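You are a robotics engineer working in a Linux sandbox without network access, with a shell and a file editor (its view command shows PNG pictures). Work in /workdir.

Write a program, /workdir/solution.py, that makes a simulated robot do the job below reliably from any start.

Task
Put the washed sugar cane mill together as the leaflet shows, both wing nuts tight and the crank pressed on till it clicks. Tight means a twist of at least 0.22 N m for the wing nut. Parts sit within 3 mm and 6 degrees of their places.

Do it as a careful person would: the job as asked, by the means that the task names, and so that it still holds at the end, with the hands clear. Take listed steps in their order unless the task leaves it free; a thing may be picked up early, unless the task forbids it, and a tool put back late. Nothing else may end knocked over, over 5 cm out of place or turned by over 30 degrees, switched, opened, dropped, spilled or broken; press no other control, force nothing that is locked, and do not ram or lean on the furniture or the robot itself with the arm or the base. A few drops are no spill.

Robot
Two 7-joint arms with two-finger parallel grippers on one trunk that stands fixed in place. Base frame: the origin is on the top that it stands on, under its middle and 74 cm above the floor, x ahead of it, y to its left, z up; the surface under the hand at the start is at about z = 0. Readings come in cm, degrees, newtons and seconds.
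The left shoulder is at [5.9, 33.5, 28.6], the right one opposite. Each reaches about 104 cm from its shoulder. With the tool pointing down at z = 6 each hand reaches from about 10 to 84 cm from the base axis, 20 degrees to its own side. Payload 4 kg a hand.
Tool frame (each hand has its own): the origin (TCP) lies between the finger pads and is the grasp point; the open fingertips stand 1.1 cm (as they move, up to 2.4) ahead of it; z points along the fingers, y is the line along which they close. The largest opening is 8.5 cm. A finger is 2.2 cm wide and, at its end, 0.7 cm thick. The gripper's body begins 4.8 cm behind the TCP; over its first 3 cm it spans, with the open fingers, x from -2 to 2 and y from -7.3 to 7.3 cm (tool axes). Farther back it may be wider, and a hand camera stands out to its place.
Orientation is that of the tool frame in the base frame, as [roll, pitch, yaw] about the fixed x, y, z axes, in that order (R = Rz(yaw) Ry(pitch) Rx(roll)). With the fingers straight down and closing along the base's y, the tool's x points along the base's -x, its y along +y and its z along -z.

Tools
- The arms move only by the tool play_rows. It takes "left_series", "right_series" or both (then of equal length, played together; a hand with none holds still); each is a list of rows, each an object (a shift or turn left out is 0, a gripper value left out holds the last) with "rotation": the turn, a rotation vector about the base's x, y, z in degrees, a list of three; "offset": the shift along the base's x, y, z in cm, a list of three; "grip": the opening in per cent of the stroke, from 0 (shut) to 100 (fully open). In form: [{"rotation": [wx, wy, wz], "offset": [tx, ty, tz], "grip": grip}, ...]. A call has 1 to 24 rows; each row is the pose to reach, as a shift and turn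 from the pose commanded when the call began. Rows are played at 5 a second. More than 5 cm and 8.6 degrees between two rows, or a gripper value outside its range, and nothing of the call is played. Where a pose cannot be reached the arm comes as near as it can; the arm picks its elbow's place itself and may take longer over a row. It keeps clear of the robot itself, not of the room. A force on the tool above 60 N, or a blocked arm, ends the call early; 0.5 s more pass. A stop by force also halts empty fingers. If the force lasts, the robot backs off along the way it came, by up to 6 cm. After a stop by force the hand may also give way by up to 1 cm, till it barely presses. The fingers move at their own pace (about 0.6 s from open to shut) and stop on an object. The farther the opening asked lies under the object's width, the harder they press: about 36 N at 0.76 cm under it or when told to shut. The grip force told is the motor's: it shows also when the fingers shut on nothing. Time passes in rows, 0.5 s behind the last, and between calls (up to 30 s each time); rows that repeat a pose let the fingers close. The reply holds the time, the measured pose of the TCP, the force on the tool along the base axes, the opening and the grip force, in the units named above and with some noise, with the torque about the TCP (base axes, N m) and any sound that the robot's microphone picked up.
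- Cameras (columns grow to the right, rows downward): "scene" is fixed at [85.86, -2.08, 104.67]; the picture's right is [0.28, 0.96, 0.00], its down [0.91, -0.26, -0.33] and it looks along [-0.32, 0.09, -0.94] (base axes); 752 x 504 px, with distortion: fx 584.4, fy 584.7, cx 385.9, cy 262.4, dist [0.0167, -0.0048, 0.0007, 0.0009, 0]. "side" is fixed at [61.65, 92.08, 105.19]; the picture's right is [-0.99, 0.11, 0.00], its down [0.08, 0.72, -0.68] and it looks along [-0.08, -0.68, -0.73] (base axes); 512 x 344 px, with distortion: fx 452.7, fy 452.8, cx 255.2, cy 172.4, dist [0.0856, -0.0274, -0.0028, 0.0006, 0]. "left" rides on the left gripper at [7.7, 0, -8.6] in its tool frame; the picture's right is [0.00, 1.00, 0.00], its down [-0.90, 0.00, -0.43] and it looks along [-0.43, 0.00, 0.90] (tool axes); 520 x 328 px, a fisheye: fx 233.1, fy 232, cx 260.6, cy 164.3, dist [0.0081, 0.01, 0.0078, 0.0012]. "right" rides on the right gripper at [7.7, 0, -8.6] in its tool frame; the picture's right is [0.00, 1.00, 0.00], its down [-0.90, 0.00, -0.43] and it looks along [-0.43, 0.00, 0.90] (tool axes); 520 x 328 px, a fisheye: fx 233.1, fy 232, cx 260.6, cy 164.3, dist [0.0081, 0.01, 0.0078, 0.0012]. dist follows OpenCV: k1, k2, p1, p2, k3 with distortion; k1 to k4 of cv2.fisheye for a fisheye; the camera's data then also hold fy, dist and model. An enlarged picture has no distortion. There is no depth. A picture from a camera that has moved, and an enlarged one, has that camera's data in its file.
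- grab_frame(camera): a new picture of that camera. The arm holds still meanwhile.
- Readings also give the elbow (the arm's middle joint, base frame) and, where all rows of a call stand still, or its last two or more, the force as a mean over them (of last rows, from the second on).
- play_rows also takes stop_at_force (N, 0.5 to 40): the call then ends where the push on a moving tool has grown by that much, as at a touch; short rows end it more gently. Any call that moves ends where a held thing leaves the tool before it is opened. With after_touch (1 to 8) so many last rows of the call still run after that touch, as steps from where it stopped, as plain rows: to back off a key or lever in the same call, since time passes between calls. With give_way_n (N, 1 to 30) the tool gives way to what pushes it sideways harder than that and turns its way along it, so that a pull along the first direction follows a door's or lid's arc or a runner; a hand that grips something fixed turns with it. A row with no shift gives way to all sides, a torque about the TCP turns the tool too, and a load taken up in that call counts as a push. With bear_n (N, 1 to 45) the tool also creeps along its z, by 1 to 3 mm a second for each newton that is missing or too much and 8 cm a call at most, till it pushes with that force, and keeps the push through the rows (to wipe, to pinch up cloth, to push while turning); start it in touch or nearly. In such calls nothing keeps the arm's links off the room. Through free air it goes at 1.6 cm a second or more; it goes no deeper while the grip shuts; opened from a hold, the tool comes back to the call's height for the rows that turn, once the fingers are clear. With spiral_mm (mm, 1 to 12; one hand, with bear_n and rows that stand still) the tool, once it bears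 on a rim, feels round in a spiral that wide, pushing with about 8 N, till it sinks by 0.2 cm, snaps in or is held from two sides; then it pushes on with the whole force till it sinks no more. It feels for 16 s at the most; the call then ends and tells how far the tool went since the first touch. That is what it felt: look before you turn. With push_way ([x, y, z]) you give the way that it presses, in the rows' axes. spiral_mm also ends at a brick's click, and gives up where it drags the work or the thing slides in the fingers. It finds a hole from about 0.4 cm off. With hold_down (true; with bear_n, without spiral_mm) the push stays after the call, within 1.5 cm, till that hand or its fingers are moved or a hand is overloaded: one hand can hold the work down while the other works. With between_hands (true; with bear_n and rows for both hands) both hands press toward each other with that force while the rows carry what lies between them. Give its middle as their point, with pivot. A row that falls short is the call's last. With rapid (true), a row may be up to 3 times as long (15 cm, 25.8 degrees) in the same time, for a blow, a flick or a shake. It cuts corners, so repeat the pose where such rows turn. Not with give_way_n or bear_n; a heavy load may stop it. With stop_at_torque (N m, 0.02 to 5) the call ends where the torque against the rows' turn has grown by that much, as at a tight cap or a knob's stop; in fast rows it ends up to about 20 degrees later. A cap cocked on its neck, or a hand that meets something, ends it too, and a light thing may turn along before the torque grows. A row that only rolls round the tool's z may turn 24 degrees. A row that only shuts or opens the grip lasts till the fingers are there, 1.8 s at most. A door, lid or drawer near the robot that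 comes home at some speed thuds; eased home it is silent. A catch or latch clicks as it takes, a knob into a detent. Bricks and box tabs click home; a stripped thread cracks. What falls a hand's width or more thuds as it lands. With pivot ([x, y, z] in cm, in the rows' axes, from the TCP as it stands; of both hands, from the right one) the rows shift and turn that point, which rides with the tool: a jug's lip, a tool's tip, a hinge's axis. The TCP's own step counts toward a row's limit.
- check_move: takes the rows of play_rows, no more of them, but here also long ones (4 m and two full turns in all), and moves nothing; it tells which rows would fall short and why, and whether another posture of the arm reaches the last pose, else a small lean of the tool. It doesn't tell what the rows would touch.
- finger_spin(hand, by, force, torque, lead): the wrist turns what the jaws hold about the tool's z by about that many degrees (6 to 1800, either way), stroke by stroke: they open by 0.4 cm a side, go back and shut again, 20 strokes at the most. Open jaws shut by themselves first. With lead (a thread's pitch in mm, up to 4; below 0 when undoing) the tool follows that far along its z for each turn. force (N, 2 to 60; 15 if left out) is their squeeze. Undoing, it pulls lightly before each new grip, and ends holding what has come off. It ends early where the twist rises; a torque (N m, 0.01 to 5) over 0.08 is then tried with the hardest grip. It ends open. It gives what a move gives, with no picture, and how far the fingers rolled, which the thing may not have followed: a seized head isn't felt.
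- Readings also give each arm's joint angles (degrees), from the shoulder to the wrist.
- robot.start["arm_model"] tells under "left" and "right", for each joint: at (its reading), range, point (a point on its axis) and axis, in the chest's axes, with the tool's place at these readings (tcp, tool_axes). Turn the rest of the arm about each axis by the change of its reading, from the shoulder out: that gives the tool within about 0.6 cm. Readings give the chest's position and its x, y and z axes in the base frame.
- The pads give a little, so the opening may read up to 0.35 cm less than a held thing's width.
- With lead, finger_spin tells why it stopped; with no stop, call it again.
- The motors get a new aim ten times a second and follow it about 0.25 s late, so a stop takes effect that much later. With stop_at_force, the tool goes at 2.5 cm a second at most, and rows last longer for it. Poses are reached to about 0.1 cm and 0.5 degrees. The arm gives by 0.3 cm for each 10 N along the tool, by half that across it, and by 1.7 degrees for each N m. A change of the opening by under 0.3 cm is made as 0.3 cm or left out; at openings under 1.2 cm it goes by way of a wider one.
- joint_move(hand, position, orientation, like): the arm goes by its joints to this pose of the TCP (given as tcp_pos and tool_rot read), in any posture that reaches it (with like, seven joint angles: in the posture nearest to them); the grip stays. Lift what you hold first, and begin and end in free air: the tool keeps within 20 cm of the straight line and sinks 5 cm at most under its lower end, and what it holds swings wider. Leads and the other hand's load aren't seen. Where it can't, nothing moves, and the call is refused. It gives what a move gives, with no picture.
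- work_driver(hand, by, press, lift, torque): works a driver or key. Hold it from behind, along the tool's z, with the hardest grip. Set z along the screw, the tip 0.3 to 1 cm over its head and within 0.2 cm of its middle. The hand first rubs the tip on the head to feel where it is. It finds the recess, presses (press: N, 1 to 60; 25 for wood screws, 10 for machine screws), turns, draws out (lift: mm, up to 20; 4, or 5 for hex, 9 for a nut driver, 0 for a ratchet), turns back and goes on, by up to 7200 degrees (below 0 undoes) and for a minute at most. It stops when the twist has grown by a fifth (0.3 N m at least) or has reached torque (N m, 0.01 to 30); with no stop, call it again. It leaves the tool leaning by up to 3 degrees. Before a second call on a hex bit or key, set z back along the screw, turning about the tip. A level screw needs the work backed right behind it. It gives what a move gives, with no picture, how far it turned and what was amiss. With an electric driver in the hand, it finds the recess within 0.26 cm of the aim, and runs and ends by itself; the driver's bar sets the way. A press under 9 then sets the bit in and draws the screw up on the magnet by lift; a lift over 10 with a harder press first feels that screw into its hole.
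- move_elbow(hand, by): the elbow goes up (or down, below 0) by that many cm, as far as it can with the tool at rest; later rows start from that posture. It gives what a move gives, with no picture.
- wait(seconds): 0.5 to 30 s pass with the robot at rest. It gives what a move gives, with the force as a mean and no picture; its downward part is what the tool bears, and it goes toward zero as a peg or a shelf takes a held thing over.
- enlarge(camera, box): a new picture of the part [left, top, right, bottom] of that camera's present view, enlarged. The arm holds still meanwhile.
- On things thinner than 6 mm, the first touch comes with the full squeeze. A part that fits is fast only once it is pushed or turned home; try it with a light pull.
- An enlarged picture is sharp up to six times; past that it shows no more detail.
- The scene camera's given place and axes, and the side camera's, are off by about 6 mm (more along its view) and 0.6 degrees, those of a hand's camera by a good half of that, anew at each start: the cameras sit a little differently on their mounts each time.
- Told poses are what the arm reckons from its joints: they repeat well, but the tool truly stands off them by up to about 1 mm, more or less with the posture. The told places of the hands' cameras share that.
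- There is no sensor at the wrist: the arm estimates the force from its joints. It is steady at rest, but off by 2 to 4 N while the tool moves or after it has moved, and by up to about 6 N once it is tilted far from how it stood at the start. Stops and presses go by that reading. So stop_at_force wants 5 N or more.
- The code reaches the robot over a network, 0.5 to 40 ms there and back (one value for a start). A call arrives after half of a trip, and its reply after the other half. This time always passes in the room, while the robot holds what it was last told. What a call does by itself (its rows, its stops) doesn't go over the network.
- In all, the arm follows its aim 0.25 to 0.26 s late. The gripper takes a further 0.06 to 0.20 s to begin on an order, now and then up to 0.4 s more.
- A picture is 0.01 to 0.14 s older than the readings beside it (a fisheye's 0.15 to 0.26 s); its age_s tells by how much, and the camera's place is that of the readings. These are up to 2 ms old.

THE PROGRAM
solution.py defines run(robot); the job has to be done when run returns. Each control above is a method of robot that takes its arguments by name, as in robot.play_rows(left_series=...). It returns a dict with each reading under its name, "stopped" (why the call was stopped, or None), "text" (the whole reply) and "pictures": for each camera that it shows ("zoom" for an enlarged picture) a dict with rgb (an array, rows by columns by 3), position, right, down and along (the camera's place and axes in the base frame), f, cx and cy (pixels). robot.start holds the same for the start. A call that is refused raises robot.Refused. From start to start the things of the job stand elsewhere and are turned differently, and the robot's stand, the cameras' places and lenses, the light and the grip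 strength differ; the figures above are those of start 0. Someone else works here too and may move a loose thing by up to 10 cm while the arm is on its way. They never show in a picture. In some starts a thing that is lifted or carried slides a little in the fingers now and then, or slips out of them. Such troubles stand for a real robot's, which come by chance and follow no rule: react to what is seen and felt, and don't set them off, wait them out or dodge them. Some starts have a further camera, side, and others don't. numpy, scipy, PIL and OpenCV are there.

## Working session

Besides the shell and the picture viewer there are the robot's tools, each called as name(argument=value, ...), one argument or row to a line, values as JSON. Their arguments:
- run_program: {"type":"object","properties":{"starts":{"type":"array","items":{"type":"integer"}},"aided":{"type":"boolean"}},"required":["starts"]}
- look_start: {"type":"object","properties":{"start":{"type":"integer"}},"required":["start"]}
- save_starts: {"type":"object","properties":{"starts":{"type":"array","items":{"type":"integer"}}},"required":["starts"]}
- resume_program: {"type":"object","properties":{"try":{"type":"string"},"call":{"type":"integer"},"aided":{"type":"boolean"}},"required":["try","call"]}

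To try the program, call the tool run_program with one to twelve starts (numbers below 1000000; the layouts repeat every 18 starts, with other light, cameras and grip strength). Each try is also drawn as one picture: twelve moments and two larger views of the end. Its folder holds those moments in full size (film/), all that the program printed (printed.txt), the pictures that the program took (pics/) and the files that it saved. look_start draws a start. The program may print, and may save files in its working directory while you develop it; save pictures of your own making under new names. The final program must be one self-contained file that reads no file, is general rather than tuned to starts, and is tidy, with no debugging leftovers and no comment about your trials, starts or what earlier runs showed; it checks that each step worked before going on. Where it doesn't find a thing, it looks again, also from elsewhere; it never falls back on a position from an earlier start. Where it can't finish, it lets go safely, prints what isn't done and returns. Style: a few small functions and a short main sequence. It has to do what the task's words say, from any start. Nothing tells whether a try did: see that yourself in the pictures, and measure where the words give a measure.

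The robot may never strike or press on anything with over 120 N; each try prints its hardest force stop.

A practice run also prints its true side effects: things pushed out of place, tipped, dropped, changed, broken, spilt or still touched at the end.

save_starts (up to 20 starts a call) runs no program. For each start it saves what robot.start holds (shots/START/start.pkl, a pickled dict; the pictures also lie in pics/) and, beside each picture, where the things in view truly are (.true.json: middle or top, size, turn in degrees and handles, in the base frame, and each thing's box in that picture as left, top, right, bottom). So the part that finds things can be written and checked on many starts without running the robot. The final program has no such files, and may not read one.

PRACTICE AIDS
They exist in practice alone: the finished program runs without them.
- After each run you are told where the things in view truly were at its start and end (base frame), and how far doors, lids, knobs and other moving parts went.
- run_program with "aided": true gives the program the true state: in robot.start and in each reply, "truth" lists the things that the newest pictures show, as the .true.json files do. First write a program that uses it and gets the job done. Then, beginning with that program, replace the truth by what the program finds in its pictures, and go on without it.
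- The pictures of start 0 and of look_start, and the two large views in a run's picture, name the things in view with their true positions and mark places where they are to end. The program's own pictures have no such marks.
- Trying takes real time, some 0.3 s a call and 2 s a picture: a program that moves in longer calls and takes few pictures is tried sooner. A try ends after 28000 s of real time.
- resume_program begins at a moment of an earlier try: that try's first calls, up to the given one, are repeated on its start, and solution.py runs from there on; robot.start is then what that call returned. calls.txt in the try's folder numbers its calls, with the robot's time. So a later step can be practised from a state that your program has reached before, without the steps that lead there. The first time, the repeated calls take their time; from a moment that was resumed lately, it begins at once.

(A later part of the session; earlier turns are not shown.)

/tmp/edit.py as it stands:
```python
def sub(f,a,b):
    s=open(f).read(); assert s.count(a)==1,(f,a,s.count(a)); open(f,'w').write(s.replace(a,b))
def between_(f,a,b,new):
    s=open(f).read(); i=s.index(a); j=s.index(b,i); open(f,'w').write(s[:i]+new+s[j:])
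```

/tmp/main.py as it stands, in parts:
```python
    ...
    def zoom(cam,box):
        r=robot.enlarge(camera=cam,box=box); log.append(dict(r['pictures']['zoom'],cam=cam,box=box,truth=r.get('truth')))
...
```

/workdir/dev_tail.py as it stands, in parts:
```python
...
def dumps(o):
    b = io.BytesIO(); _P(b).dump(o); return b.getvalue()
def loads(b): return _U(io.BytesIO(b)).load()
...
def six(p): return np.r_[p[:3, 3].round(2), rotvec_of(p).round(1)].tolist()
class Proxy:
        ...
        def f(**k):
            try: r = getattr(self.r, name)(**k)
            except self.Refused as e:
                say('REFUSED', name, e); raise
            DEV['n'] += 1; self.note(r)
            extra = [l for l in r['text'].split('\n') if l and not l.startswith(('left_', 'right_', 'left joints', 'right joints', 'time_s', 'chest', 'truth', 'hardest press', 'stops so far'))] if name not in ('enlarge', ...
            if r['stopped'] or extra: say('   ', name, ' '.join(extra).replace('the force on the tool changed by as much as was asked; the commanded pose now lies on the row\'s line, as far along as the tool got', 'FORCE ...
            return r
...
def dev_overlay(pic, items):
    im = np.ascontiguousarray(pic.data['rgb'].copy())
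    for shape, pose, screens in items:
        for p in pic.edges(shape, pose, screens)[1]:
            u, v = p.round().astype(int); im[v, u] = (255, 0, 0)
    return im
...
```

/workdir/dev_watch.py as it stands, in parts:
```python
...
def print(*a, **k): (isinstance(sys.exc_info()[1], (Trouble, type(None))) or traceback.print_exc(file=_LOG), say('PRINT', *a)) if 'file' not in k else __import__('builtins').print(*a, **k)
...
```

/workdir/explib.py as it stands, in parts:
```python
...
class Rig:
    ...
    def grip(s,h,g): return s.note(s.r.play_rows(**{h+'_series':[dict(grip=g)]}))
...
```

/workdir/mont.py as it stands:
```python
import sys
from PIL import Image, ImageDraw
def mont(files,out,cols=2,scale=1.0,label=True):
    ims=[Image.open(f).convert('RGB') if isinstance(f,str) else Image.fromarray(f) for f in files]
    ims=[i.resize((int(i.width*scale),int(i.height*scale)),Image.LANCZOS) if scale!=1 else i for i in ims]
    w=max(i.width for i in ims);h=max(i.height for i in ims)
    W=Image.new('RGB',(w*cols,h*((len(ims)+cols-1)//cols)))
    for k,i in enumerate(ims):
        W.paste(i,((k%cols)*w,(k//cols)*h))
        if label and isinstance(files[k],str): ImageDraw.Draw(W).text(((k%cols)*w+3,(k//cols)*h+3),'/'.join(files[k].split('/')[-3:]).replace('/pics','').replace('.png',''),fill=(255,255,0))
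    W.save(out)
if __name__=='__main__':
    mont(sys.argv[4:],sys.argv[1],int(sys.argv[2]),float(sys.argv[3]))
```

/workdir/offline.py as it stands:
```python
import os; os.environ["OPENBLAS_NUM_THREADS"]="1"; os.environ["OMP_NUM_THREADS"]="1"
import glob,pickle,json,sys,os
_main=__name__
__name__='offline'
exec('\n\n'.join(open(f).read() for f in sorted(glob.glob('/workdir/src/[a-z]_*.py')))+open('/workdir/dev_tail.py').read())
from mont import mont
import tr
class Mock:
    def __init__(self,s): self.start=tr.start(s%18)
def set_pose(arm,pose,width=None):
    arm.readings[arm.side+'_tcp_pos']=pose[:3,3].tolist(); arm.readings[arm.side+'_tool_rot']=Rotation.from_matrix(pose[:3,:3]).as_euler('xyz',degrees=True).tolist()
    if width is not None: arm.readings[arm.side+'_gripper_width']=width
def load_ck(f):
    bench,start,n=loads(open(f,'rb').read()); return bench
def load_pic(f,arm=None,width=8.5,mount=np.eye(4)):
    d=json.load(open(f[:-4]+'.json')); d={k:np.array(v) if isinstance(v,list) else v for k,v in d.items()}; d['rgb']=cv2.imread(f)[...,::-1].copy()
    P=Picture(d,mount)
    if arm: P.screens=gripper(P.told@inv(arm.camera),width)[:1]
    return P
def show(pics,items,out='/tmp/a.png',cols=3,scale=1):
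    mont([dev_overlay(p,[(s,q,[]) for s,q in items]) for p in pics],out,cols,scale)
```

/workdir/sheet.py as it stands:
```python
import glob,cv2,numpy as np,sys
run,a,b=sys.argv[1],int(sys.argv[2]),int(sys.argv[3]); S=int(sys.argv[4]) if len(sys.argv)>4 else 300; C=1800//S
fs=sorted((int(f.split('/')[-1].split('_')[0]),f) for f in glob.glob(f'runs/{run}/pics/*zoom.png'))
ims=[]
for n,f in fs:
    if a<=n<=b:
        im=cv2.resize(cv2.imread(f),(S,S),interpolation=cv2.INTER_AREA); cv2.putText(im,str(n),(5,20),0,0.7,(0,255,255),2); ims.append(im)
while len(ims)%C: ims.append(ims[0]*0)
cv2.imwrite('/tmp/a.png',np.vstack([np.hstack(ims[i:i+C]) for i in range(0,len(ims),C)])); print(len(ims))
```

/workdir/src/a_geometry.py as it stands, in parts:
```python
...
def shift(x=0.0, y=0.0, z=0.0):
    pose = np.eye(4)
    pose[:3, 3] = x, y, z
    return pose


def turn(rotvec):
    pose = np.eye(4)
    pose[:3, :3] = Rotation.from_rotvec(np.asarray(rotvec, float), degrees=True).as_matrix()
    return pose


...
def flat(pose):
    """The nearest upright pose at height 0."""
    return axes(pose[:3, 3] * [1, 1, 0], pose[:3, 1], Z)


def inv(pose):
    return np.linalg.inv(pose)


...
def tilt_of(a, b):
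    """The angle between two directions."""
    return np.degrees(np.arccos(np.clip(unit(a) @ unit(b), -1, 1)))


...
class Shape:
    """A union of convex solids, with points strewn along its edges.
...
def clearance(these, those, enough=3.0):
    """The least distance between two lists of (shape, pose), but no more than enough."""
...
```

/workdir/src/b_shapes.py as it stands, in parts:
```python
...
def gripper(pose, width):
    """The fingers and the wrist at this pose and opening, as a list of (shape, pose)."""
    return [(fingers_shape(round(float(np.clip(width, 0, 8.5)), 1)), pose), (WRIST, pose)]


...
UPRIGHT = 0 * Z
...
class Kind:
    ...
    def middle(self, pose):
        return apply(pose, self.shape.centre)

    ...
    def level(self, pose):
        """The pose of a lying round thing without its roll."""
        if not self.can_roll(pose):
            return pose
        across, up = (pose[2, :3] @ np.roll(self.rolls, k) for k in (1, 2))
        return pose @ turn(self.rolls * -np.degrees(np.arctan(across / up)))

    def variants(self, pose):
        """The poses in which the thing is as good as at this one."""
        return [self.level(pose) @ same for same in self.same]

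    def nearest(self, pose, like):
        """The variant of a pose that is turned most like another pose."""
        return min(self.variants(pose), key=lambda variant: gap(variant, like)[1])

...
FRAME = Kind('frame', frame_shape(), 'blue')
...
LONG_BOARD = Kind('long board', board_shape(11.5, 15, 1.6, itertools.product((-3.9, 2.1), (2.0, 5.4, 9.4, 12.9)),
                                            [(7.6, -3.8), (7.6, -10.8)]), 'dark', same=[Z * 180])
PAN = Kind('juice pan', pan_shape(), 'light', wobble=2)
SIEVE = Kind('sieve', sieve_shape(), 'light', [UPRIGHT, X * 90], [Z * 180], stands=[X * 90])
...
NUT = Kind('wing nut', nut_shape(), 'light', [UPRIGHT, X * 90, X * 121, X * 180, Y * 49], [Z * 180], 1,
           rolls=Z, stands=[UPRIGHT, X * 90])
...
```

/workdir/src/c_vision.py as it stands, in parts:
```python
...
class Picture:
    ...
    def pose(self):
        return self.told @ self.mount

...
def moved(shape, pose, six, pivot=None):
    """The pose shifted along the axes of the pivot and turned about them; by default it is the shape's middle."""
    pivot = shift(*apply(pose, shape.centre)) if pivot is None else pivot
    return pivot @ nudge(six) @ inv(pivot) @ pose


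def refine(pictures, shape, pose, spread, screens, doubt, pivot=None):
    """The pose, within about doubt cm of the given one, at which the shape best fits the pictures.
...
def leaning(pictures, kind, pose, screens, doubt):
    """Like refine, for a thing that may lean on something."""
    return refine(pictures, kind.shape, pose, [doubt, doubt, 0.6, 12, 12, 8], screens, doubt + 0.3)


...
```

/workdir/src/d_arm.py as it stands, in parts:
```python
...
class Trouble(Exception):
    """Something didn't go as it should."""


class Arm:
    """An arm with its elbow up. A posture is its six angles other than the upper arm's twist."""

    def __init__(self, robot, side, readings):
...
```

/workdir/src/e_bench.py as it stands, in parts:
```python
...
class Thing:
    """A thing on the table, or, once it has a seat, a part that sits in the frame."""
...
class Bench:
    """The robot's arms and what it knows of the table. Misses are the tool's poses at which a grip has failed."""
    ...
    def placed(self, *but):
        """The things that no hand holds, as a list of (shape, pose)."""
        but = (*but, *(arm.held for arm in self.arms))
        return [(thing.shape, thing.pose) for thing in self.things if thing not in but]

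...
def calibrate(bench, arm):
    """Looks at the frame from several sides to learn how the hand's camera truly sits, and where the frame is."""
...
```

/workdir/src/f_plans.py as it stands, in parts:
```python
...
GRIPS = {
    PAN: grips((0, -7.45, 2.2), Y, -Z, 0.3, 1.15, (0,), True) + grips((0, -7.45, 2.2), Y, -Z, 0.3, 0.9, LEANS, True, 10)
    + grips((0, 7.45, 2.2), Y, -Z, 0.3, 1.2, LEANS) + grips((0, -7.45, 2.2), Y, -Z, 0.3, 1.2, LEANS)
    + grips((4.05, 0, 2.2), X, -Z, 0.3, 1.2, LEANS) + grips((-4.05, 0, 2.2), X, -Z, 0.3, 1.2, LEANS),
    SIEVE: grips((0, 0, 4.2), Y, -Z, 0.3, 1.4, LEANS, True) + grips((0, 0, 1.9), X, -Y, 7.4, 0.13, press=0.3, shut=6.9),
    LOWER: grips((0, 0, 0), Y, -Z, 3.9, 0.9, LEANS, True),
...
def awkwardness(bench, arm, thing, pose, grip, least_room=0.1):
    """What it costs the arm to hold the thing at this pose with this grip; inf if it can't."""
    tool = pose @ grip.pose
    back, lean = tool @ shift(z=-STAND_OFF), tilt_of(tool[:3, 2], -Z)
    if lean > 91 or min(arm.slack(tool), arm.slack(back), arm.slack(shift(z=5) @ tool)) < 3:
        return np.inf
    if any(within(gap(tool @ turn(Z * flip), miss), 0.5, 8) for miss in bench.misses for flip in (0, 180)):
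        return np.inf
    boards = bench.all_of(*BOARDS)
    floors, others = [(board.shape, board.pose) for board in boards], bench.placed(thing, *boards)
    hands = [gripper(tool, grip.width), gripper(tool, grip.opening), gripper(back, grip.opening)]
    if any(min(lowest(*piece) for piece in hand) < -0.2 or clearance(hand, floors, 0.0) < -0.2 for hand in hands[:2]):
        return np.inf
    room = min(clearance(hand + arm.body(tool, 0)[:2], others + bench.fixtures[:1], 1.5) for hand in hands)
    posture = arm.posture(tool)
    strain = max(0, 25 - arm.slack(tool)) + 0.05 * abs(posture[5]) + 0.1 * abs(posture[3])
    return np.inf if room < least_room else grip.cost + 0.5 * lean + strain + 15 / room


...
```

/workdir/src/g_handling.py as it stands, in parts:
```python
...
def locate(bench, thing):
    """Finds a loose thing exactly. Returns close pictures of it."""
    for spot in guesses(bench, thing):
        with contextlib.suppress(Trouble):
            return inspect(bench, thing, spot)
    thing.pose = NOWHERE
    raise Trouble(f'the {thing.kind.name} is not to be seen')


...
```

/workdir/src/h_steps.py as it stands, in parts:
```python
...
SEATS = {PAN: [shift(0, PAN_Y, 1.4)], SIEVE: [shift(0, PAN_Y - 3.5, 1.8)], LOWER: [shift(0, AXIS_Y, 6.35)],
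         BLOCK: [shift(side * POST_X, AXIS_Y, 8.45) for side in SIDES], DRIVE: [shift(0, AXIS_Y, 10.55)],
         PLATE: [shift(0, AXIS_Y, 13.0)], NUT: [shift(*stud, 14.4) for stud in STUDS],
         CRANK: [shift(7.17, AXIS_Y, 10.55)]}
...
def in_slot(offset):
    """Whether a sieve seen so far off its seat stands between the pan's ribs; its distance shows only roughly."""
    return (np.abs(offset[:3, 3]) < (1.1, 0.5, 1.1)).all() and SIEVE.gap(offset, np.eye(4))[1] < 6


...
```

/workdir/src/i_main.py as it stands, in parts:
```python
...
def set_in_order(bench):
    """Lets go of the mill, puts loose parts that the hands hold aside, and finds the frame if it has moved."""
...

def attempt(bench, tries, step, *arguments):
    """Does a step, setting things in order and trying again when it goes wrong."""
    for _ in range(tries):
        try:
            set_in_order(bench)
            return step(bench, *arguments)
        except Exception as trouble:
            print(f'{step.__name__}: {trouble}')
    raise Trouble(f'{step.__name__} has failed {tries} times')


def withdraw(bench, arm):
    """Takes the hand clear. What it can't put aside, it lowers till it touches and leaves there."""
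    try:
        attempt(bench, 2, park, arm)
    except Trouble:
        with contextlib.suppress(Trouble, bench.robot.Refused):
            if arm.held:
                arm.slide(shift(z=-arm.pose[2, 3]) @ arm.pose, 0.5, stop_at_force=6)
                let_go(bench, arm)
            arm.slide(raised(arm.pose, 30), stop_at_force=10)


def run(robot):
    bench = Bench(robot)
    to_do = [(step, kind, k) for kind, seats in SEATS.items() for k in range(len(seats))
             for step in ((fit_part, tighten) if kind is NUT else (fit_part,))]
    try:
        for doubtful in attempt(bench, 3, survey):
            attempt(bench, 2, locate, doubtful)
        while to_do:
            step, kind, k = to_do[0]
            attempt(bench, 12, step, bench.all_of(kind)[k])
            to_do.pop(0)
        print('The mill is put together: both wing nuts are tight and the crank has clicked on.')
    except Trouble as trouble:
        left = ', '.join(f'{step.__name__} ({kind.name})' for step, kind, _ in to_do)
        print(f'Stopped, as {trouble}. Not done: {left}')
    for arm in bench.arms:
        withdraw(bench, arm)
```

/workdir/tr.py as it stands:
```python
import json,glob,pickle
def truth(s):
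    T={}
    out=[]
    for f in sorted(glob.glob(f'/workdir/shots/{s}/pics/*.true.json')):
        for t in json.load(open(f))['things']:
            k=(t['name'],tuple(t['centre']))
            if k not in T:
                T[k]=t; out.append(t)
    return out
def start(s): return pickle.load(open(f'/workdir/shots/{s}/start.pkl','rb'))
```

View /tmp/a.png

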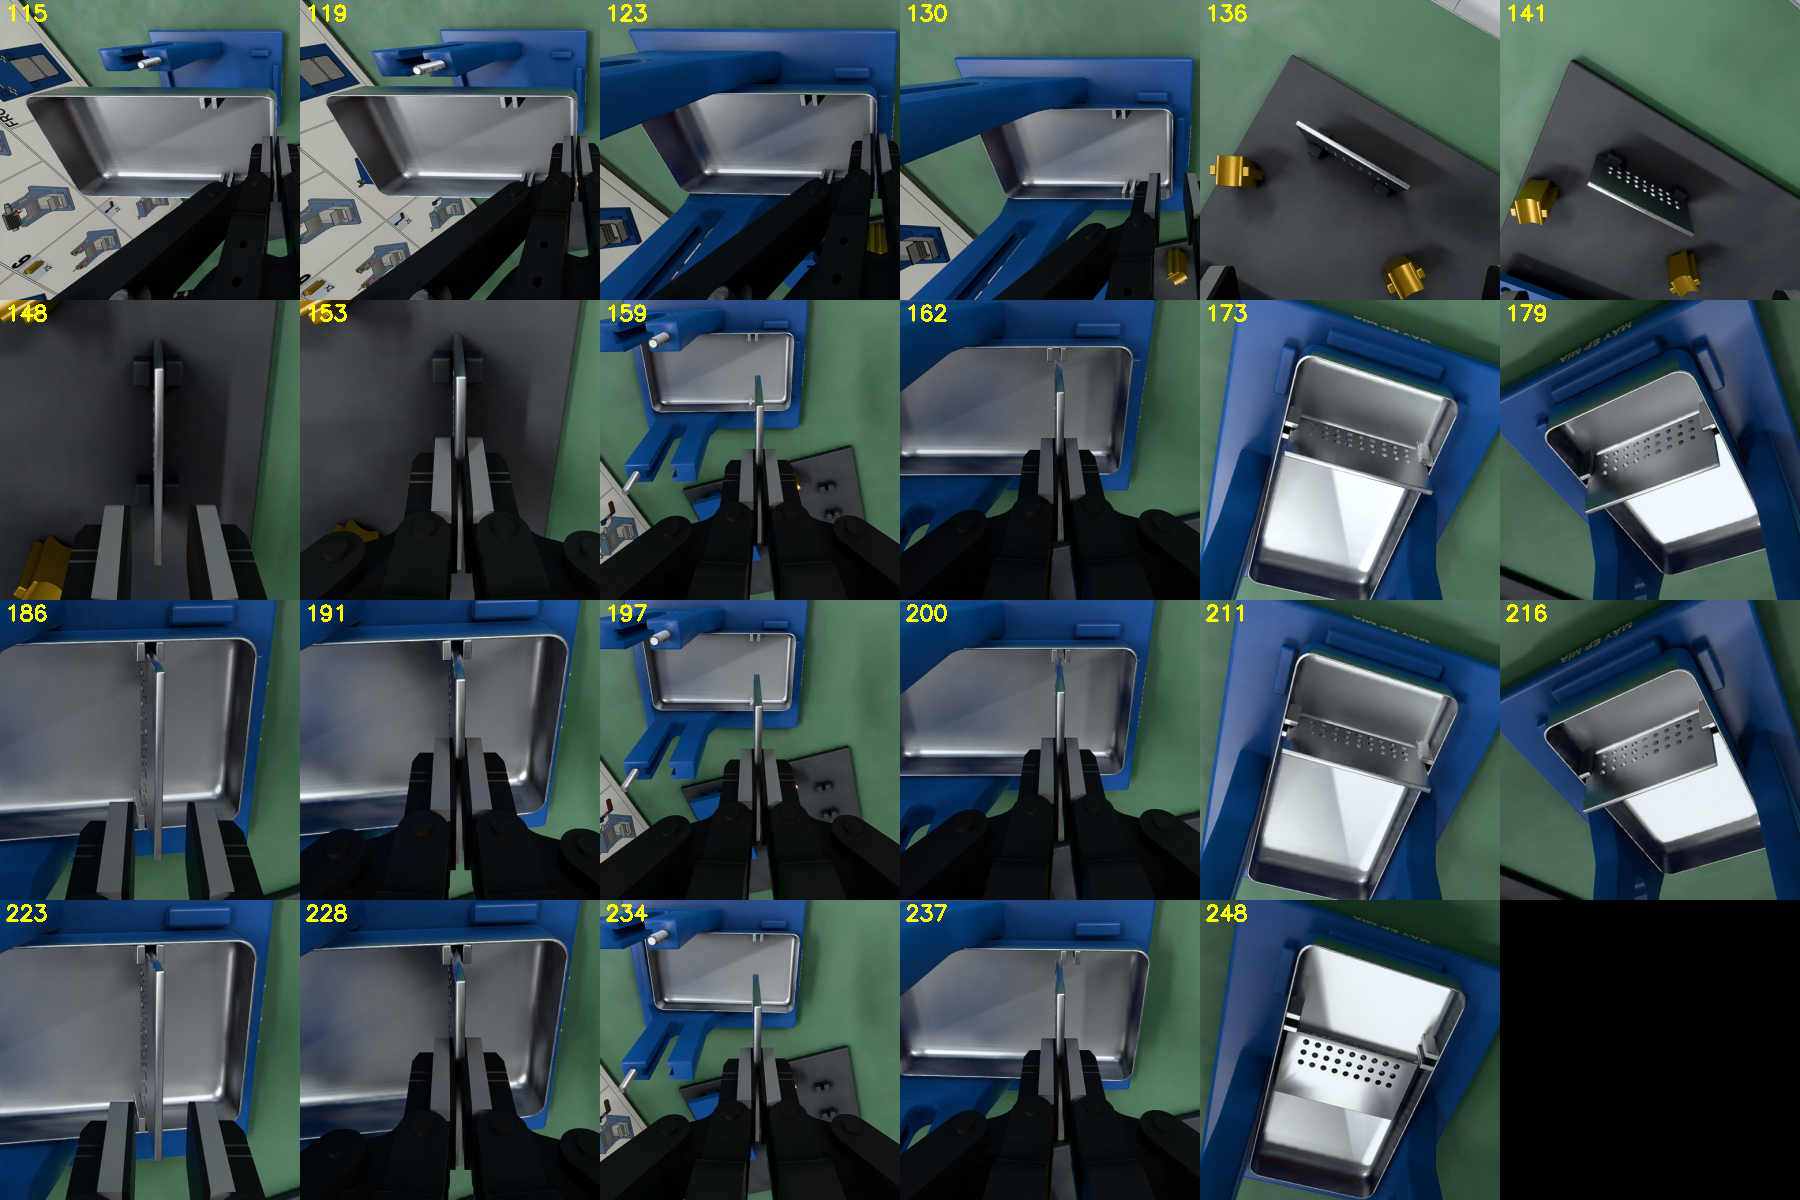

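```bash
cd /workdir; ls runs/059_start151/pics | grep zoom.png | sort -n | sed -n 9,22p | tr '\n' ' '; cat > /tmp/t3.py <<'EOF'
exec(open("/workdir/offline.py").read())
run='/workdir/runs/059_start151/pics/'
fs=sorted((int(f.split('/')[-1].split('_')[0]),f) for f in glob.glob(run+'*zoom.png'))
bench=Bench(Mock(151))
bench.frame=Thing(FRAME, shift(51.3,-4.7)@turn(Z*-17)); bench.things=[bench.frame]
go=lambda *a: None
viewpoint=lambda *a: np.eye(4)
for arm,part in ((bench.right,fs[10:14]),(bench.left,fs[14:18])):
    it=iter(part)
    arm.look=lambda *a: load_pic(next(it)[1],arm)
    calibrate(bench,arm); print(arm.side, six(arm.mount), six(bench.frame.pose))
    del arm.look
open('/tmp/b151.pkl','wb').write(dumps((bench.right.mount,bench.left.mount,bench.frame.pose,bench.right.camera)))
pan=Thing(PAN,bench.frame.pose@SEATS[PAN][0]); bench.things.append(pan)
D=dict(fs)
for see,pair in ((162,(173,179)),(200,(211,216))):
  for mount in (bench.right.mount,):
    arm=bench.right
    p=load_pic(D[see],arm,0.3,mount)
    frame,share=refine([p], FRAME.shape, flat(bench.frame.pose), [0.2, 0.2, 0.05, 0.1, 0.1, 0.4], [(PAN.shape,pan.pose)], 0.8)
    print('frame',six(frame),share)
    place=frame@SEATS[SIEVE][0]; screens=[(FRAME.shape,frame),(PAN.shape,frame@SEATS[PAN][0])]; shape=SIEVE.shape
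    pics=[load_pic(D[n],arm,8.5,mount) for n in pair]
    def best(pics):
        starts = [shift(z=rise) @ place @ moved(shape, np.eye(4), np.r_[0, 0, 0, tilt]) for rise in (-0.5, 1, 2.5,4.5) for tilt in (UPRIGHT, X * 25, X * -25, Y * 20, Y * -20)]
        rs=sorted((leaning(pics, SIEVE, start, screens, 1.0) for start in starts), key=lambda r: -r[1])
        return [(six(inv(place) @ SIEVE.nearest(p, place)), round(float(share),2)) for p,share in rs[:3]]
    print(pair,'plain',best(pics))
    for p in pics:
        seen, share = refine([p], FRAME.shape, frame, [0.2, 0.2, 0.2, 0.1, 0.1, 0.4], screens[1:]+[(shape, place)], 0.8)
        print('   frame', six(inv(frame) @ seen), share)
        p.mount = inv(p.told) @ frame @ inv(seen) @ p.pose
    print(pair, 'regis', best(pics))
EOF
python3 /tmp/t3.py
```

```text
015_zoom.png 020_zoom.png 028_zoom.png 033_zoom.png 039_zoom.png 045_zoom.png 055_zoom.png 061_zoom.png 070_zoom.png 076_zoom.png 083_zoom.png 091_zoom.png 097_zoom.png 103_zoom.png Traceback (most recent call last):
  File "/tmp/t3.py", line 11, in <module>
    calibrate(bench,arm); print(arm.side, six(arm.mount), six(bench.frame.pose))
    ~~~~~~~~~^^^^^^^^^^^
  File "<string>", line 1170, in calibrate
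offline.Trouble: the frame is not where it seemed to be
```

```bash
cd /workdir; python3 sheet.py 059_start151 15 97 200; python3 - <<'EOF'
import json
for n in (20,28,33,39,45,55,61,70,76,173):
    d=json.load(open(f'/workdir/runs/059_start151/pics/{n:03d}_zoom.json')); print(n,{k:d[k] for k in ('position','along','f') if k in d})
EOF
```

```text
18
20 {'position': [56.41, -11.84, 43.9], 'along': [-0.5205, 0.0007, -0.8538], 'f': 255.3}
28 {'position': [54.87, -6.98, 34.52], 'along': [-0.0015, -0.0115, -0.9999], 'f': 551.1}
33 {'position': [48.27, 13.78, 27.71], 'along': [0.1979, -0.7466, -0.6352], 'f': 540.3}
39 {'position': [65.75, -16.76, 27.68], 'along': [-0.544, 0.5444, -0.6385], 'f': 476.4}
45 {'position': [50.22, -1.2, 34.49], 'along': [-0.0022, 0.0023, -1.0], 'f': 640.2}
55 {'position': [48.65, -7.48, 34.83], 'along': [-0.006, -0.0071, -1.0], 'f': 615.4}
61 {'position': [64.21, 8.1, 28.06], 'along': [-0.5435, -0.5467, -0.637], 'f': 475.5}
70 {'position': [42.13, -20.54, 28.04], 'along': [0.3848, 0.6659, -0.6392], 'f': 561.0}
76 {'position': [53.95, -1.96, 34.82], 'along': [0.0018, 0.0027, -1.0], 'f': 578.0}
173 {'position': [65.98, -5.94, 25.41], 'along': [-0.5826, -0.0036, -0.8128], 'f': 790.5}
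```

```bash
cd /workdir; sed -i 's/turn(Z\*-17)/turn(Z*73)/' /tmp/t3.py; python3 /tmp/t3.py
```

```text
right [-0.34, -0.02, 0.41, 0.1, 0.1, 0.2] [51.36, -4.73, 0.02, -0.0, 0.0, 72.6]
left [-0.08, -0.26, -0.32, -0.3, -0.0, 0.1] [51.28, -4.82, 0.01, -0.0, 0.0, 72.8]
frame [51.36, -4.73, 0.04, -0.1, -0.0, 72.5] 0.6401194335659632
(173, 179) plain [([-0.13, -0.46, 0.01, -7.8, 0.9, 0.5], 0.77), ([-0.13, -0.02, -0.0, -1.5, 1.0, 0.7], 0.76), ([-0.13, -0.09, -0.01, -2.4, 1.0, 0.7], 0.76)]
   frame [-0.02, 0.03, 0.06, -0.0, -0.0, 0.1] 0.7799937657593367
   frame [-0.0, 0.04, 0.03, 0.0, 0.0, 0.1] 0.8406965900756207
(173, 179) regis [([-0.05, -0.51, -0.0, -7.7, -0.2, -0.6], 0.75), ([-0.11, -0.06, -0.04, -1.5, 0.7, 0.3], 0.73), ([-0.13, -0.09, -0.03, -1.9, 1.0, 0.5], 0.72)]
frame [51.36, -4.72, 0.04, -0.1, -0.0, 72.5] 0.6470346659669226
(211, 216) plain [([-0.0, -0.11, -0.03, -1.5, 0.8, 0.4], 0.76), ([-0.06, -0.34, -0.01, -4.4, 1.5, 0.9], 0.75), ([-0.02, -0.57, 0.0, -7.8, 0.7, 0.2], 0.74)]
   frame [-0.01, 0.08, 0.04, -0.0, -0.0, 0.1] 0.7962672911041606
   frame [0.02, 0.04, 0.01, -0.0, 0.1, 0.1] 0.7939630870808451
(211, 216) regis [([-0.17, -0.15, 0.15, 0.8, 2.2, 1.3], 0.76), ([-0.08, -0.29, 0.08, -1.7, 1.1, 0.6], 0.74), ([-0.2, -0.55, -0.07, -6.6, 3.2, 1.4], 0.59)]
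```

```bash
cd /workdir; cat > /tmp/e7.py <<'EOF'
import sys; sys.path.insert(0,'/tmp')
from edit import *
H='/workdir/src/h_steps.py'
between_(H,'def in_slot','def find_on_mill','''def in_slot(offset):
    """Whether a sieve seen so far off its seat stands between the pan's ribs. It mirrors the pan, so its distance
    and its lean show only roughly."""
    miss = np.abs(SIEVE.middle(offset) - SIEVE.shape.centre)
    return (miss < (1.1, 0.45, 1.1)).all() and abs(offset[0, 0]) > np.cos(np.radians(6)) and tilt_of(offset[:3, 2], Z) < 15


''')
between_(H,"        pose, share = max((leaning(pictures, kind, start","            thing.seat = seats[0]","""        fits = [leaning(pictures, kind, start, bench.placed(thing), 1.0) for start in starts]
        pose, share = max(fits, key=lambda result: result[1])
        likely = [seen for seen, confirmed in fits if confirmed > max(share - 0.08, 0.35)]
        if kind is SIEVE and any(in_slot(inv(place) @ seen) for seen in likely):
""")
EOF
python3 /tmp/e7.py; grep -n '.\{121,\}' src/*.py; cat > /tmp/t4.py <<'EOF'
exec(open("/workdir/offline.py").read())
def test(name,pics,screens):
    frame = [p for s,p in screens if s is FRAME.shape][0]; place = frame @ SEATS[SIEVE][0]; shape=SIEVE.shape
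    starts = [shift(z=rise) @ place @ moved(shape, np.eye(4), np.r_[0, 0, 0, tilt]) for rise in (-0.5, 1, 2.5,4.5) for tilt in (UPRIGHT, X * 25, X * -25, Y * 20, Y * -20)]
    fits=[leaning(pics, SIEVE, start, screens, 1.0) for start in starts]
    p,share=max(fits,key=lambda r:r[1])
    print(name,'best',six(inv(place) @ SIEVE.nearest(p, place)),round(share,2),'in slot:',sorted([round(float(s),2) for p,s in fits if in_slot(inv(place)@p)])[::-1])
for f in ['057_start128/f002','057_start128/f011','057_start128/f020']:
    pictures, shape, pose, spread, screens, doubt, pivot, r = loads(open(f'/workdir/runs/{f}.pkl','rb').read())
    test(f,pictures[:2],screens)
mount,_,frame,cam=loads(open('/tmp/b151.pkl','rb').read())
bench=Bench(Mock(151))
for pair in ((173,179),(211,216),(248,254)):
    fs=[sorted((abs(int(f.split('/')[-1].split('_')[0])-n),f) for f in glob.glob('/workdir/runs/059_start151/pics/*zoom.png'))[0][1] for n in pair]
    test(pair,[load_pic(f,bench.right,8.5,mount) for f in fs],[(FRAME.shape,frame),(PAN.shape,frame@SEATS[PAN][0])])
EOF
python3 /tmp/t4.py
```

```text
src/h_steps.py:200:    return (miss < (1.1, 0.45, 1.1)).all() and abs(offset[0, 0]) > np.cos(np.radians(6)) and tilt_of(offset[:3, 2], Z) < 15
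057_start128/f002 best [-0.86, -0.11, 1.06, 0.6, 14.7, -0.4] 0.7 in slot: [0.3]
057_start128/f011 best [-0.67, -0.1, 0.22, 1.0, 0.9, 1.1] 0.68 in slot: [0.68, 0.65, 0.64, 0.64, 0.63, 0.53, 0.5]
057_start128/f020 best [-0.36, -0.12, 0.26, 0.7, 1.9, 0.8] 0.69 in slot: [0.69, 0.69, 0.69, 0.67, 0.65, 0.57, 0.5]
(173, 179) best [-0.05, -0.12, 0.02, -2.3, 1.2, 0.5] 0.77 in slot: [0.77, 0.76, 0.69, 0.68, 0.67, 0.67, 0.66, 0.58]
(211, 216) best [0.05, -0.37, 0.02, -4.4, 1.4, 0.6] 0.71 in slot: [0.71, 0.71, 0.68, 0.66, 0.65, 0.61, 0.56, 0.48]
(248, 254) best [-0.22, -0.38, -1.78, 4.5, -0.7, -0.8] 0.69 in slot: [0.32, 0.32, 0.27, 0.26]
```

```bash
cd /workdir; cat > /tmp/e8.py <<'EOF'
import sys; sys.path.insert(0,'/tmp')
from edit import *
H='/workdir/src/h_steps.py'
sub(H,"""    miss = np.abs(SIEVE.middle(offset) - SIEVE.shape.centre)
    return (miss < (1.1, 0.45, 1.1)).all() and abs(offset[0, 0]) > np.cos(np.radians(6)) and tilt_of(offset[:3, 2], Z) < 15""",
"""    miss, askew = np.abs(SIEVE.middle(offset) - SIEVE.shape.centre), tilt_of(np.abs(offset[:3, 0]), X)
    return (miss < (1.1, 0.45, 1.1)).all() and askew < 6 and tilt_of(offset[:3, 2], Z) < 15""")
sub(H,"max(share - 0.08, 0.35)","max(share - 0.15, 0.4)")
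EOF
python3 /tmp/e8.py; cat > /tmp/t5.py <<'EOF'
exec(open("/workdir/offline.py").read())
pictures, shape, pose, spread, screens, doubt, pivot, r = loads(open('/workdir/runs/058_start137/f104.pkl','rb').read())
board=[(s,p) for s,p in screens if s is LONG_BOARD.shape][0]
print('nut in board', six(inv(board[1])@r[0]))
for g in GRIPS[NUT][2:4]:
    tool=NUT.level(r[0])@g.pose
    for v in NUT.variants(r[0]):
        tool=v@g.pose
        if tool[2,2]<0: print(g.opening, six(inv(board[1])@tool), [round(float(clearance(gripper(tool,w),[(Shape(LONG_BOARD.shape.solids[1:]),board[1])])),2) for w in (g.width,g.opening)])
p=pictures[-1]
im=dev_overlay(p,[(shape,r[0],[]),(board[0],board[1],[])]); cv2.imwrite('/tmp/a.png',im)
EOF
python3 /tmp/t5.py; grep -n "def dev_overlay" -A6 dev_tail.py
```

```text
nut in board [7.41, -0.82, 1.47, 84.6, -30.9, -5.3]
3.3499999999999996 [6.97, -1.83, 3.25, -36.5, -176.2, 0.0] [-0.04, -0.04]
3.3499999999999996 [6.97, -1.83, 3.25, 176.2, -36.5, -0.0] [-0.04, -0.04]
54:def dev_overlay(pic, items):
55-    im = np.ascontiguousarray(pic.data['rgb'].copy())
56-    for shape, pose, screens in items:
57-        for p in pic.edges(shape, pose, screens)[1]:
58-            u, v = p.round().astype(int); im[v, u] = (255, 0, 0)
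59-    return im
60-def dev_save(tag, ims):
```

View /tmp/a.png

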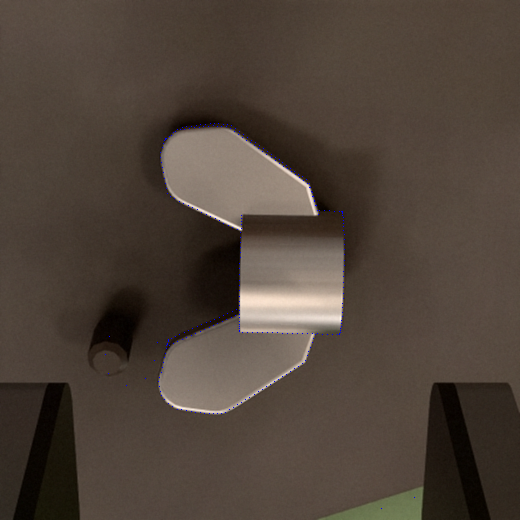

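```bash
cd /workdir; cat > /tmp/e9.py <<'EOF'
import sys; sys.path.insert(0,'/tmp')
from edit import *
D,F,G,I=['/workdir/src/'+n for n in ('d_arm.py','f_plans.py','g_handling.py','i_main.py')]
sub(F,"""    posture = arm.posture(tool)
    strain""","""    snags = clearance(gripper(shift(z=0.5) @ tool, grip.opening)[:1], floors, 0.15) < 0.15
    posture = arm.posture(tool)
    strain""")
sub(F,"grip.cost + 0.5 * lean + strain + 15 / room","grip.cost + 0.5 * lean + strain + 15 / room + 50 * snags")
sub(D,'''    """Something didn't go as it should."""
''','''    """Something didn't go as it should."""


class Missing(Trouble):
    """A search of the whole table has found nothing."""
''')
sub(G,"raise Trouble(f'the {thing.kind.name} is not to be seen')","raise Missing(f'the {thing.kind.name} is not to be seen')")
between_(I,"def attempt","def withdraw",'''def attempt(bench, tries, step, *arguments):
    """Does a step, setting things in order and trying again when it goes wrong. A vain search counts fourfold."""
    while tries > 0:
        try:
            set_in_order(bench)
            return step(bench, *arguments)
        except Exception as trouble:
            print(f'{step.__name__}: {trouble}')
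            tries -= 4 if isinstance(trouble, Missing) else 1
    raise Trouble(f'{step.__name__} keeps failing')


''')
sub(I,"attempt(bench, 2, locate, doubtful)","attempt(bench, 5, locate, doubtful)")
sub(I,"attempt(bench, 12, step","attempt(bench, 15, step")
EOF
python3 /tmp/e9.py; python3 build.py dev m_all.py
```

```text
2176 lines
```

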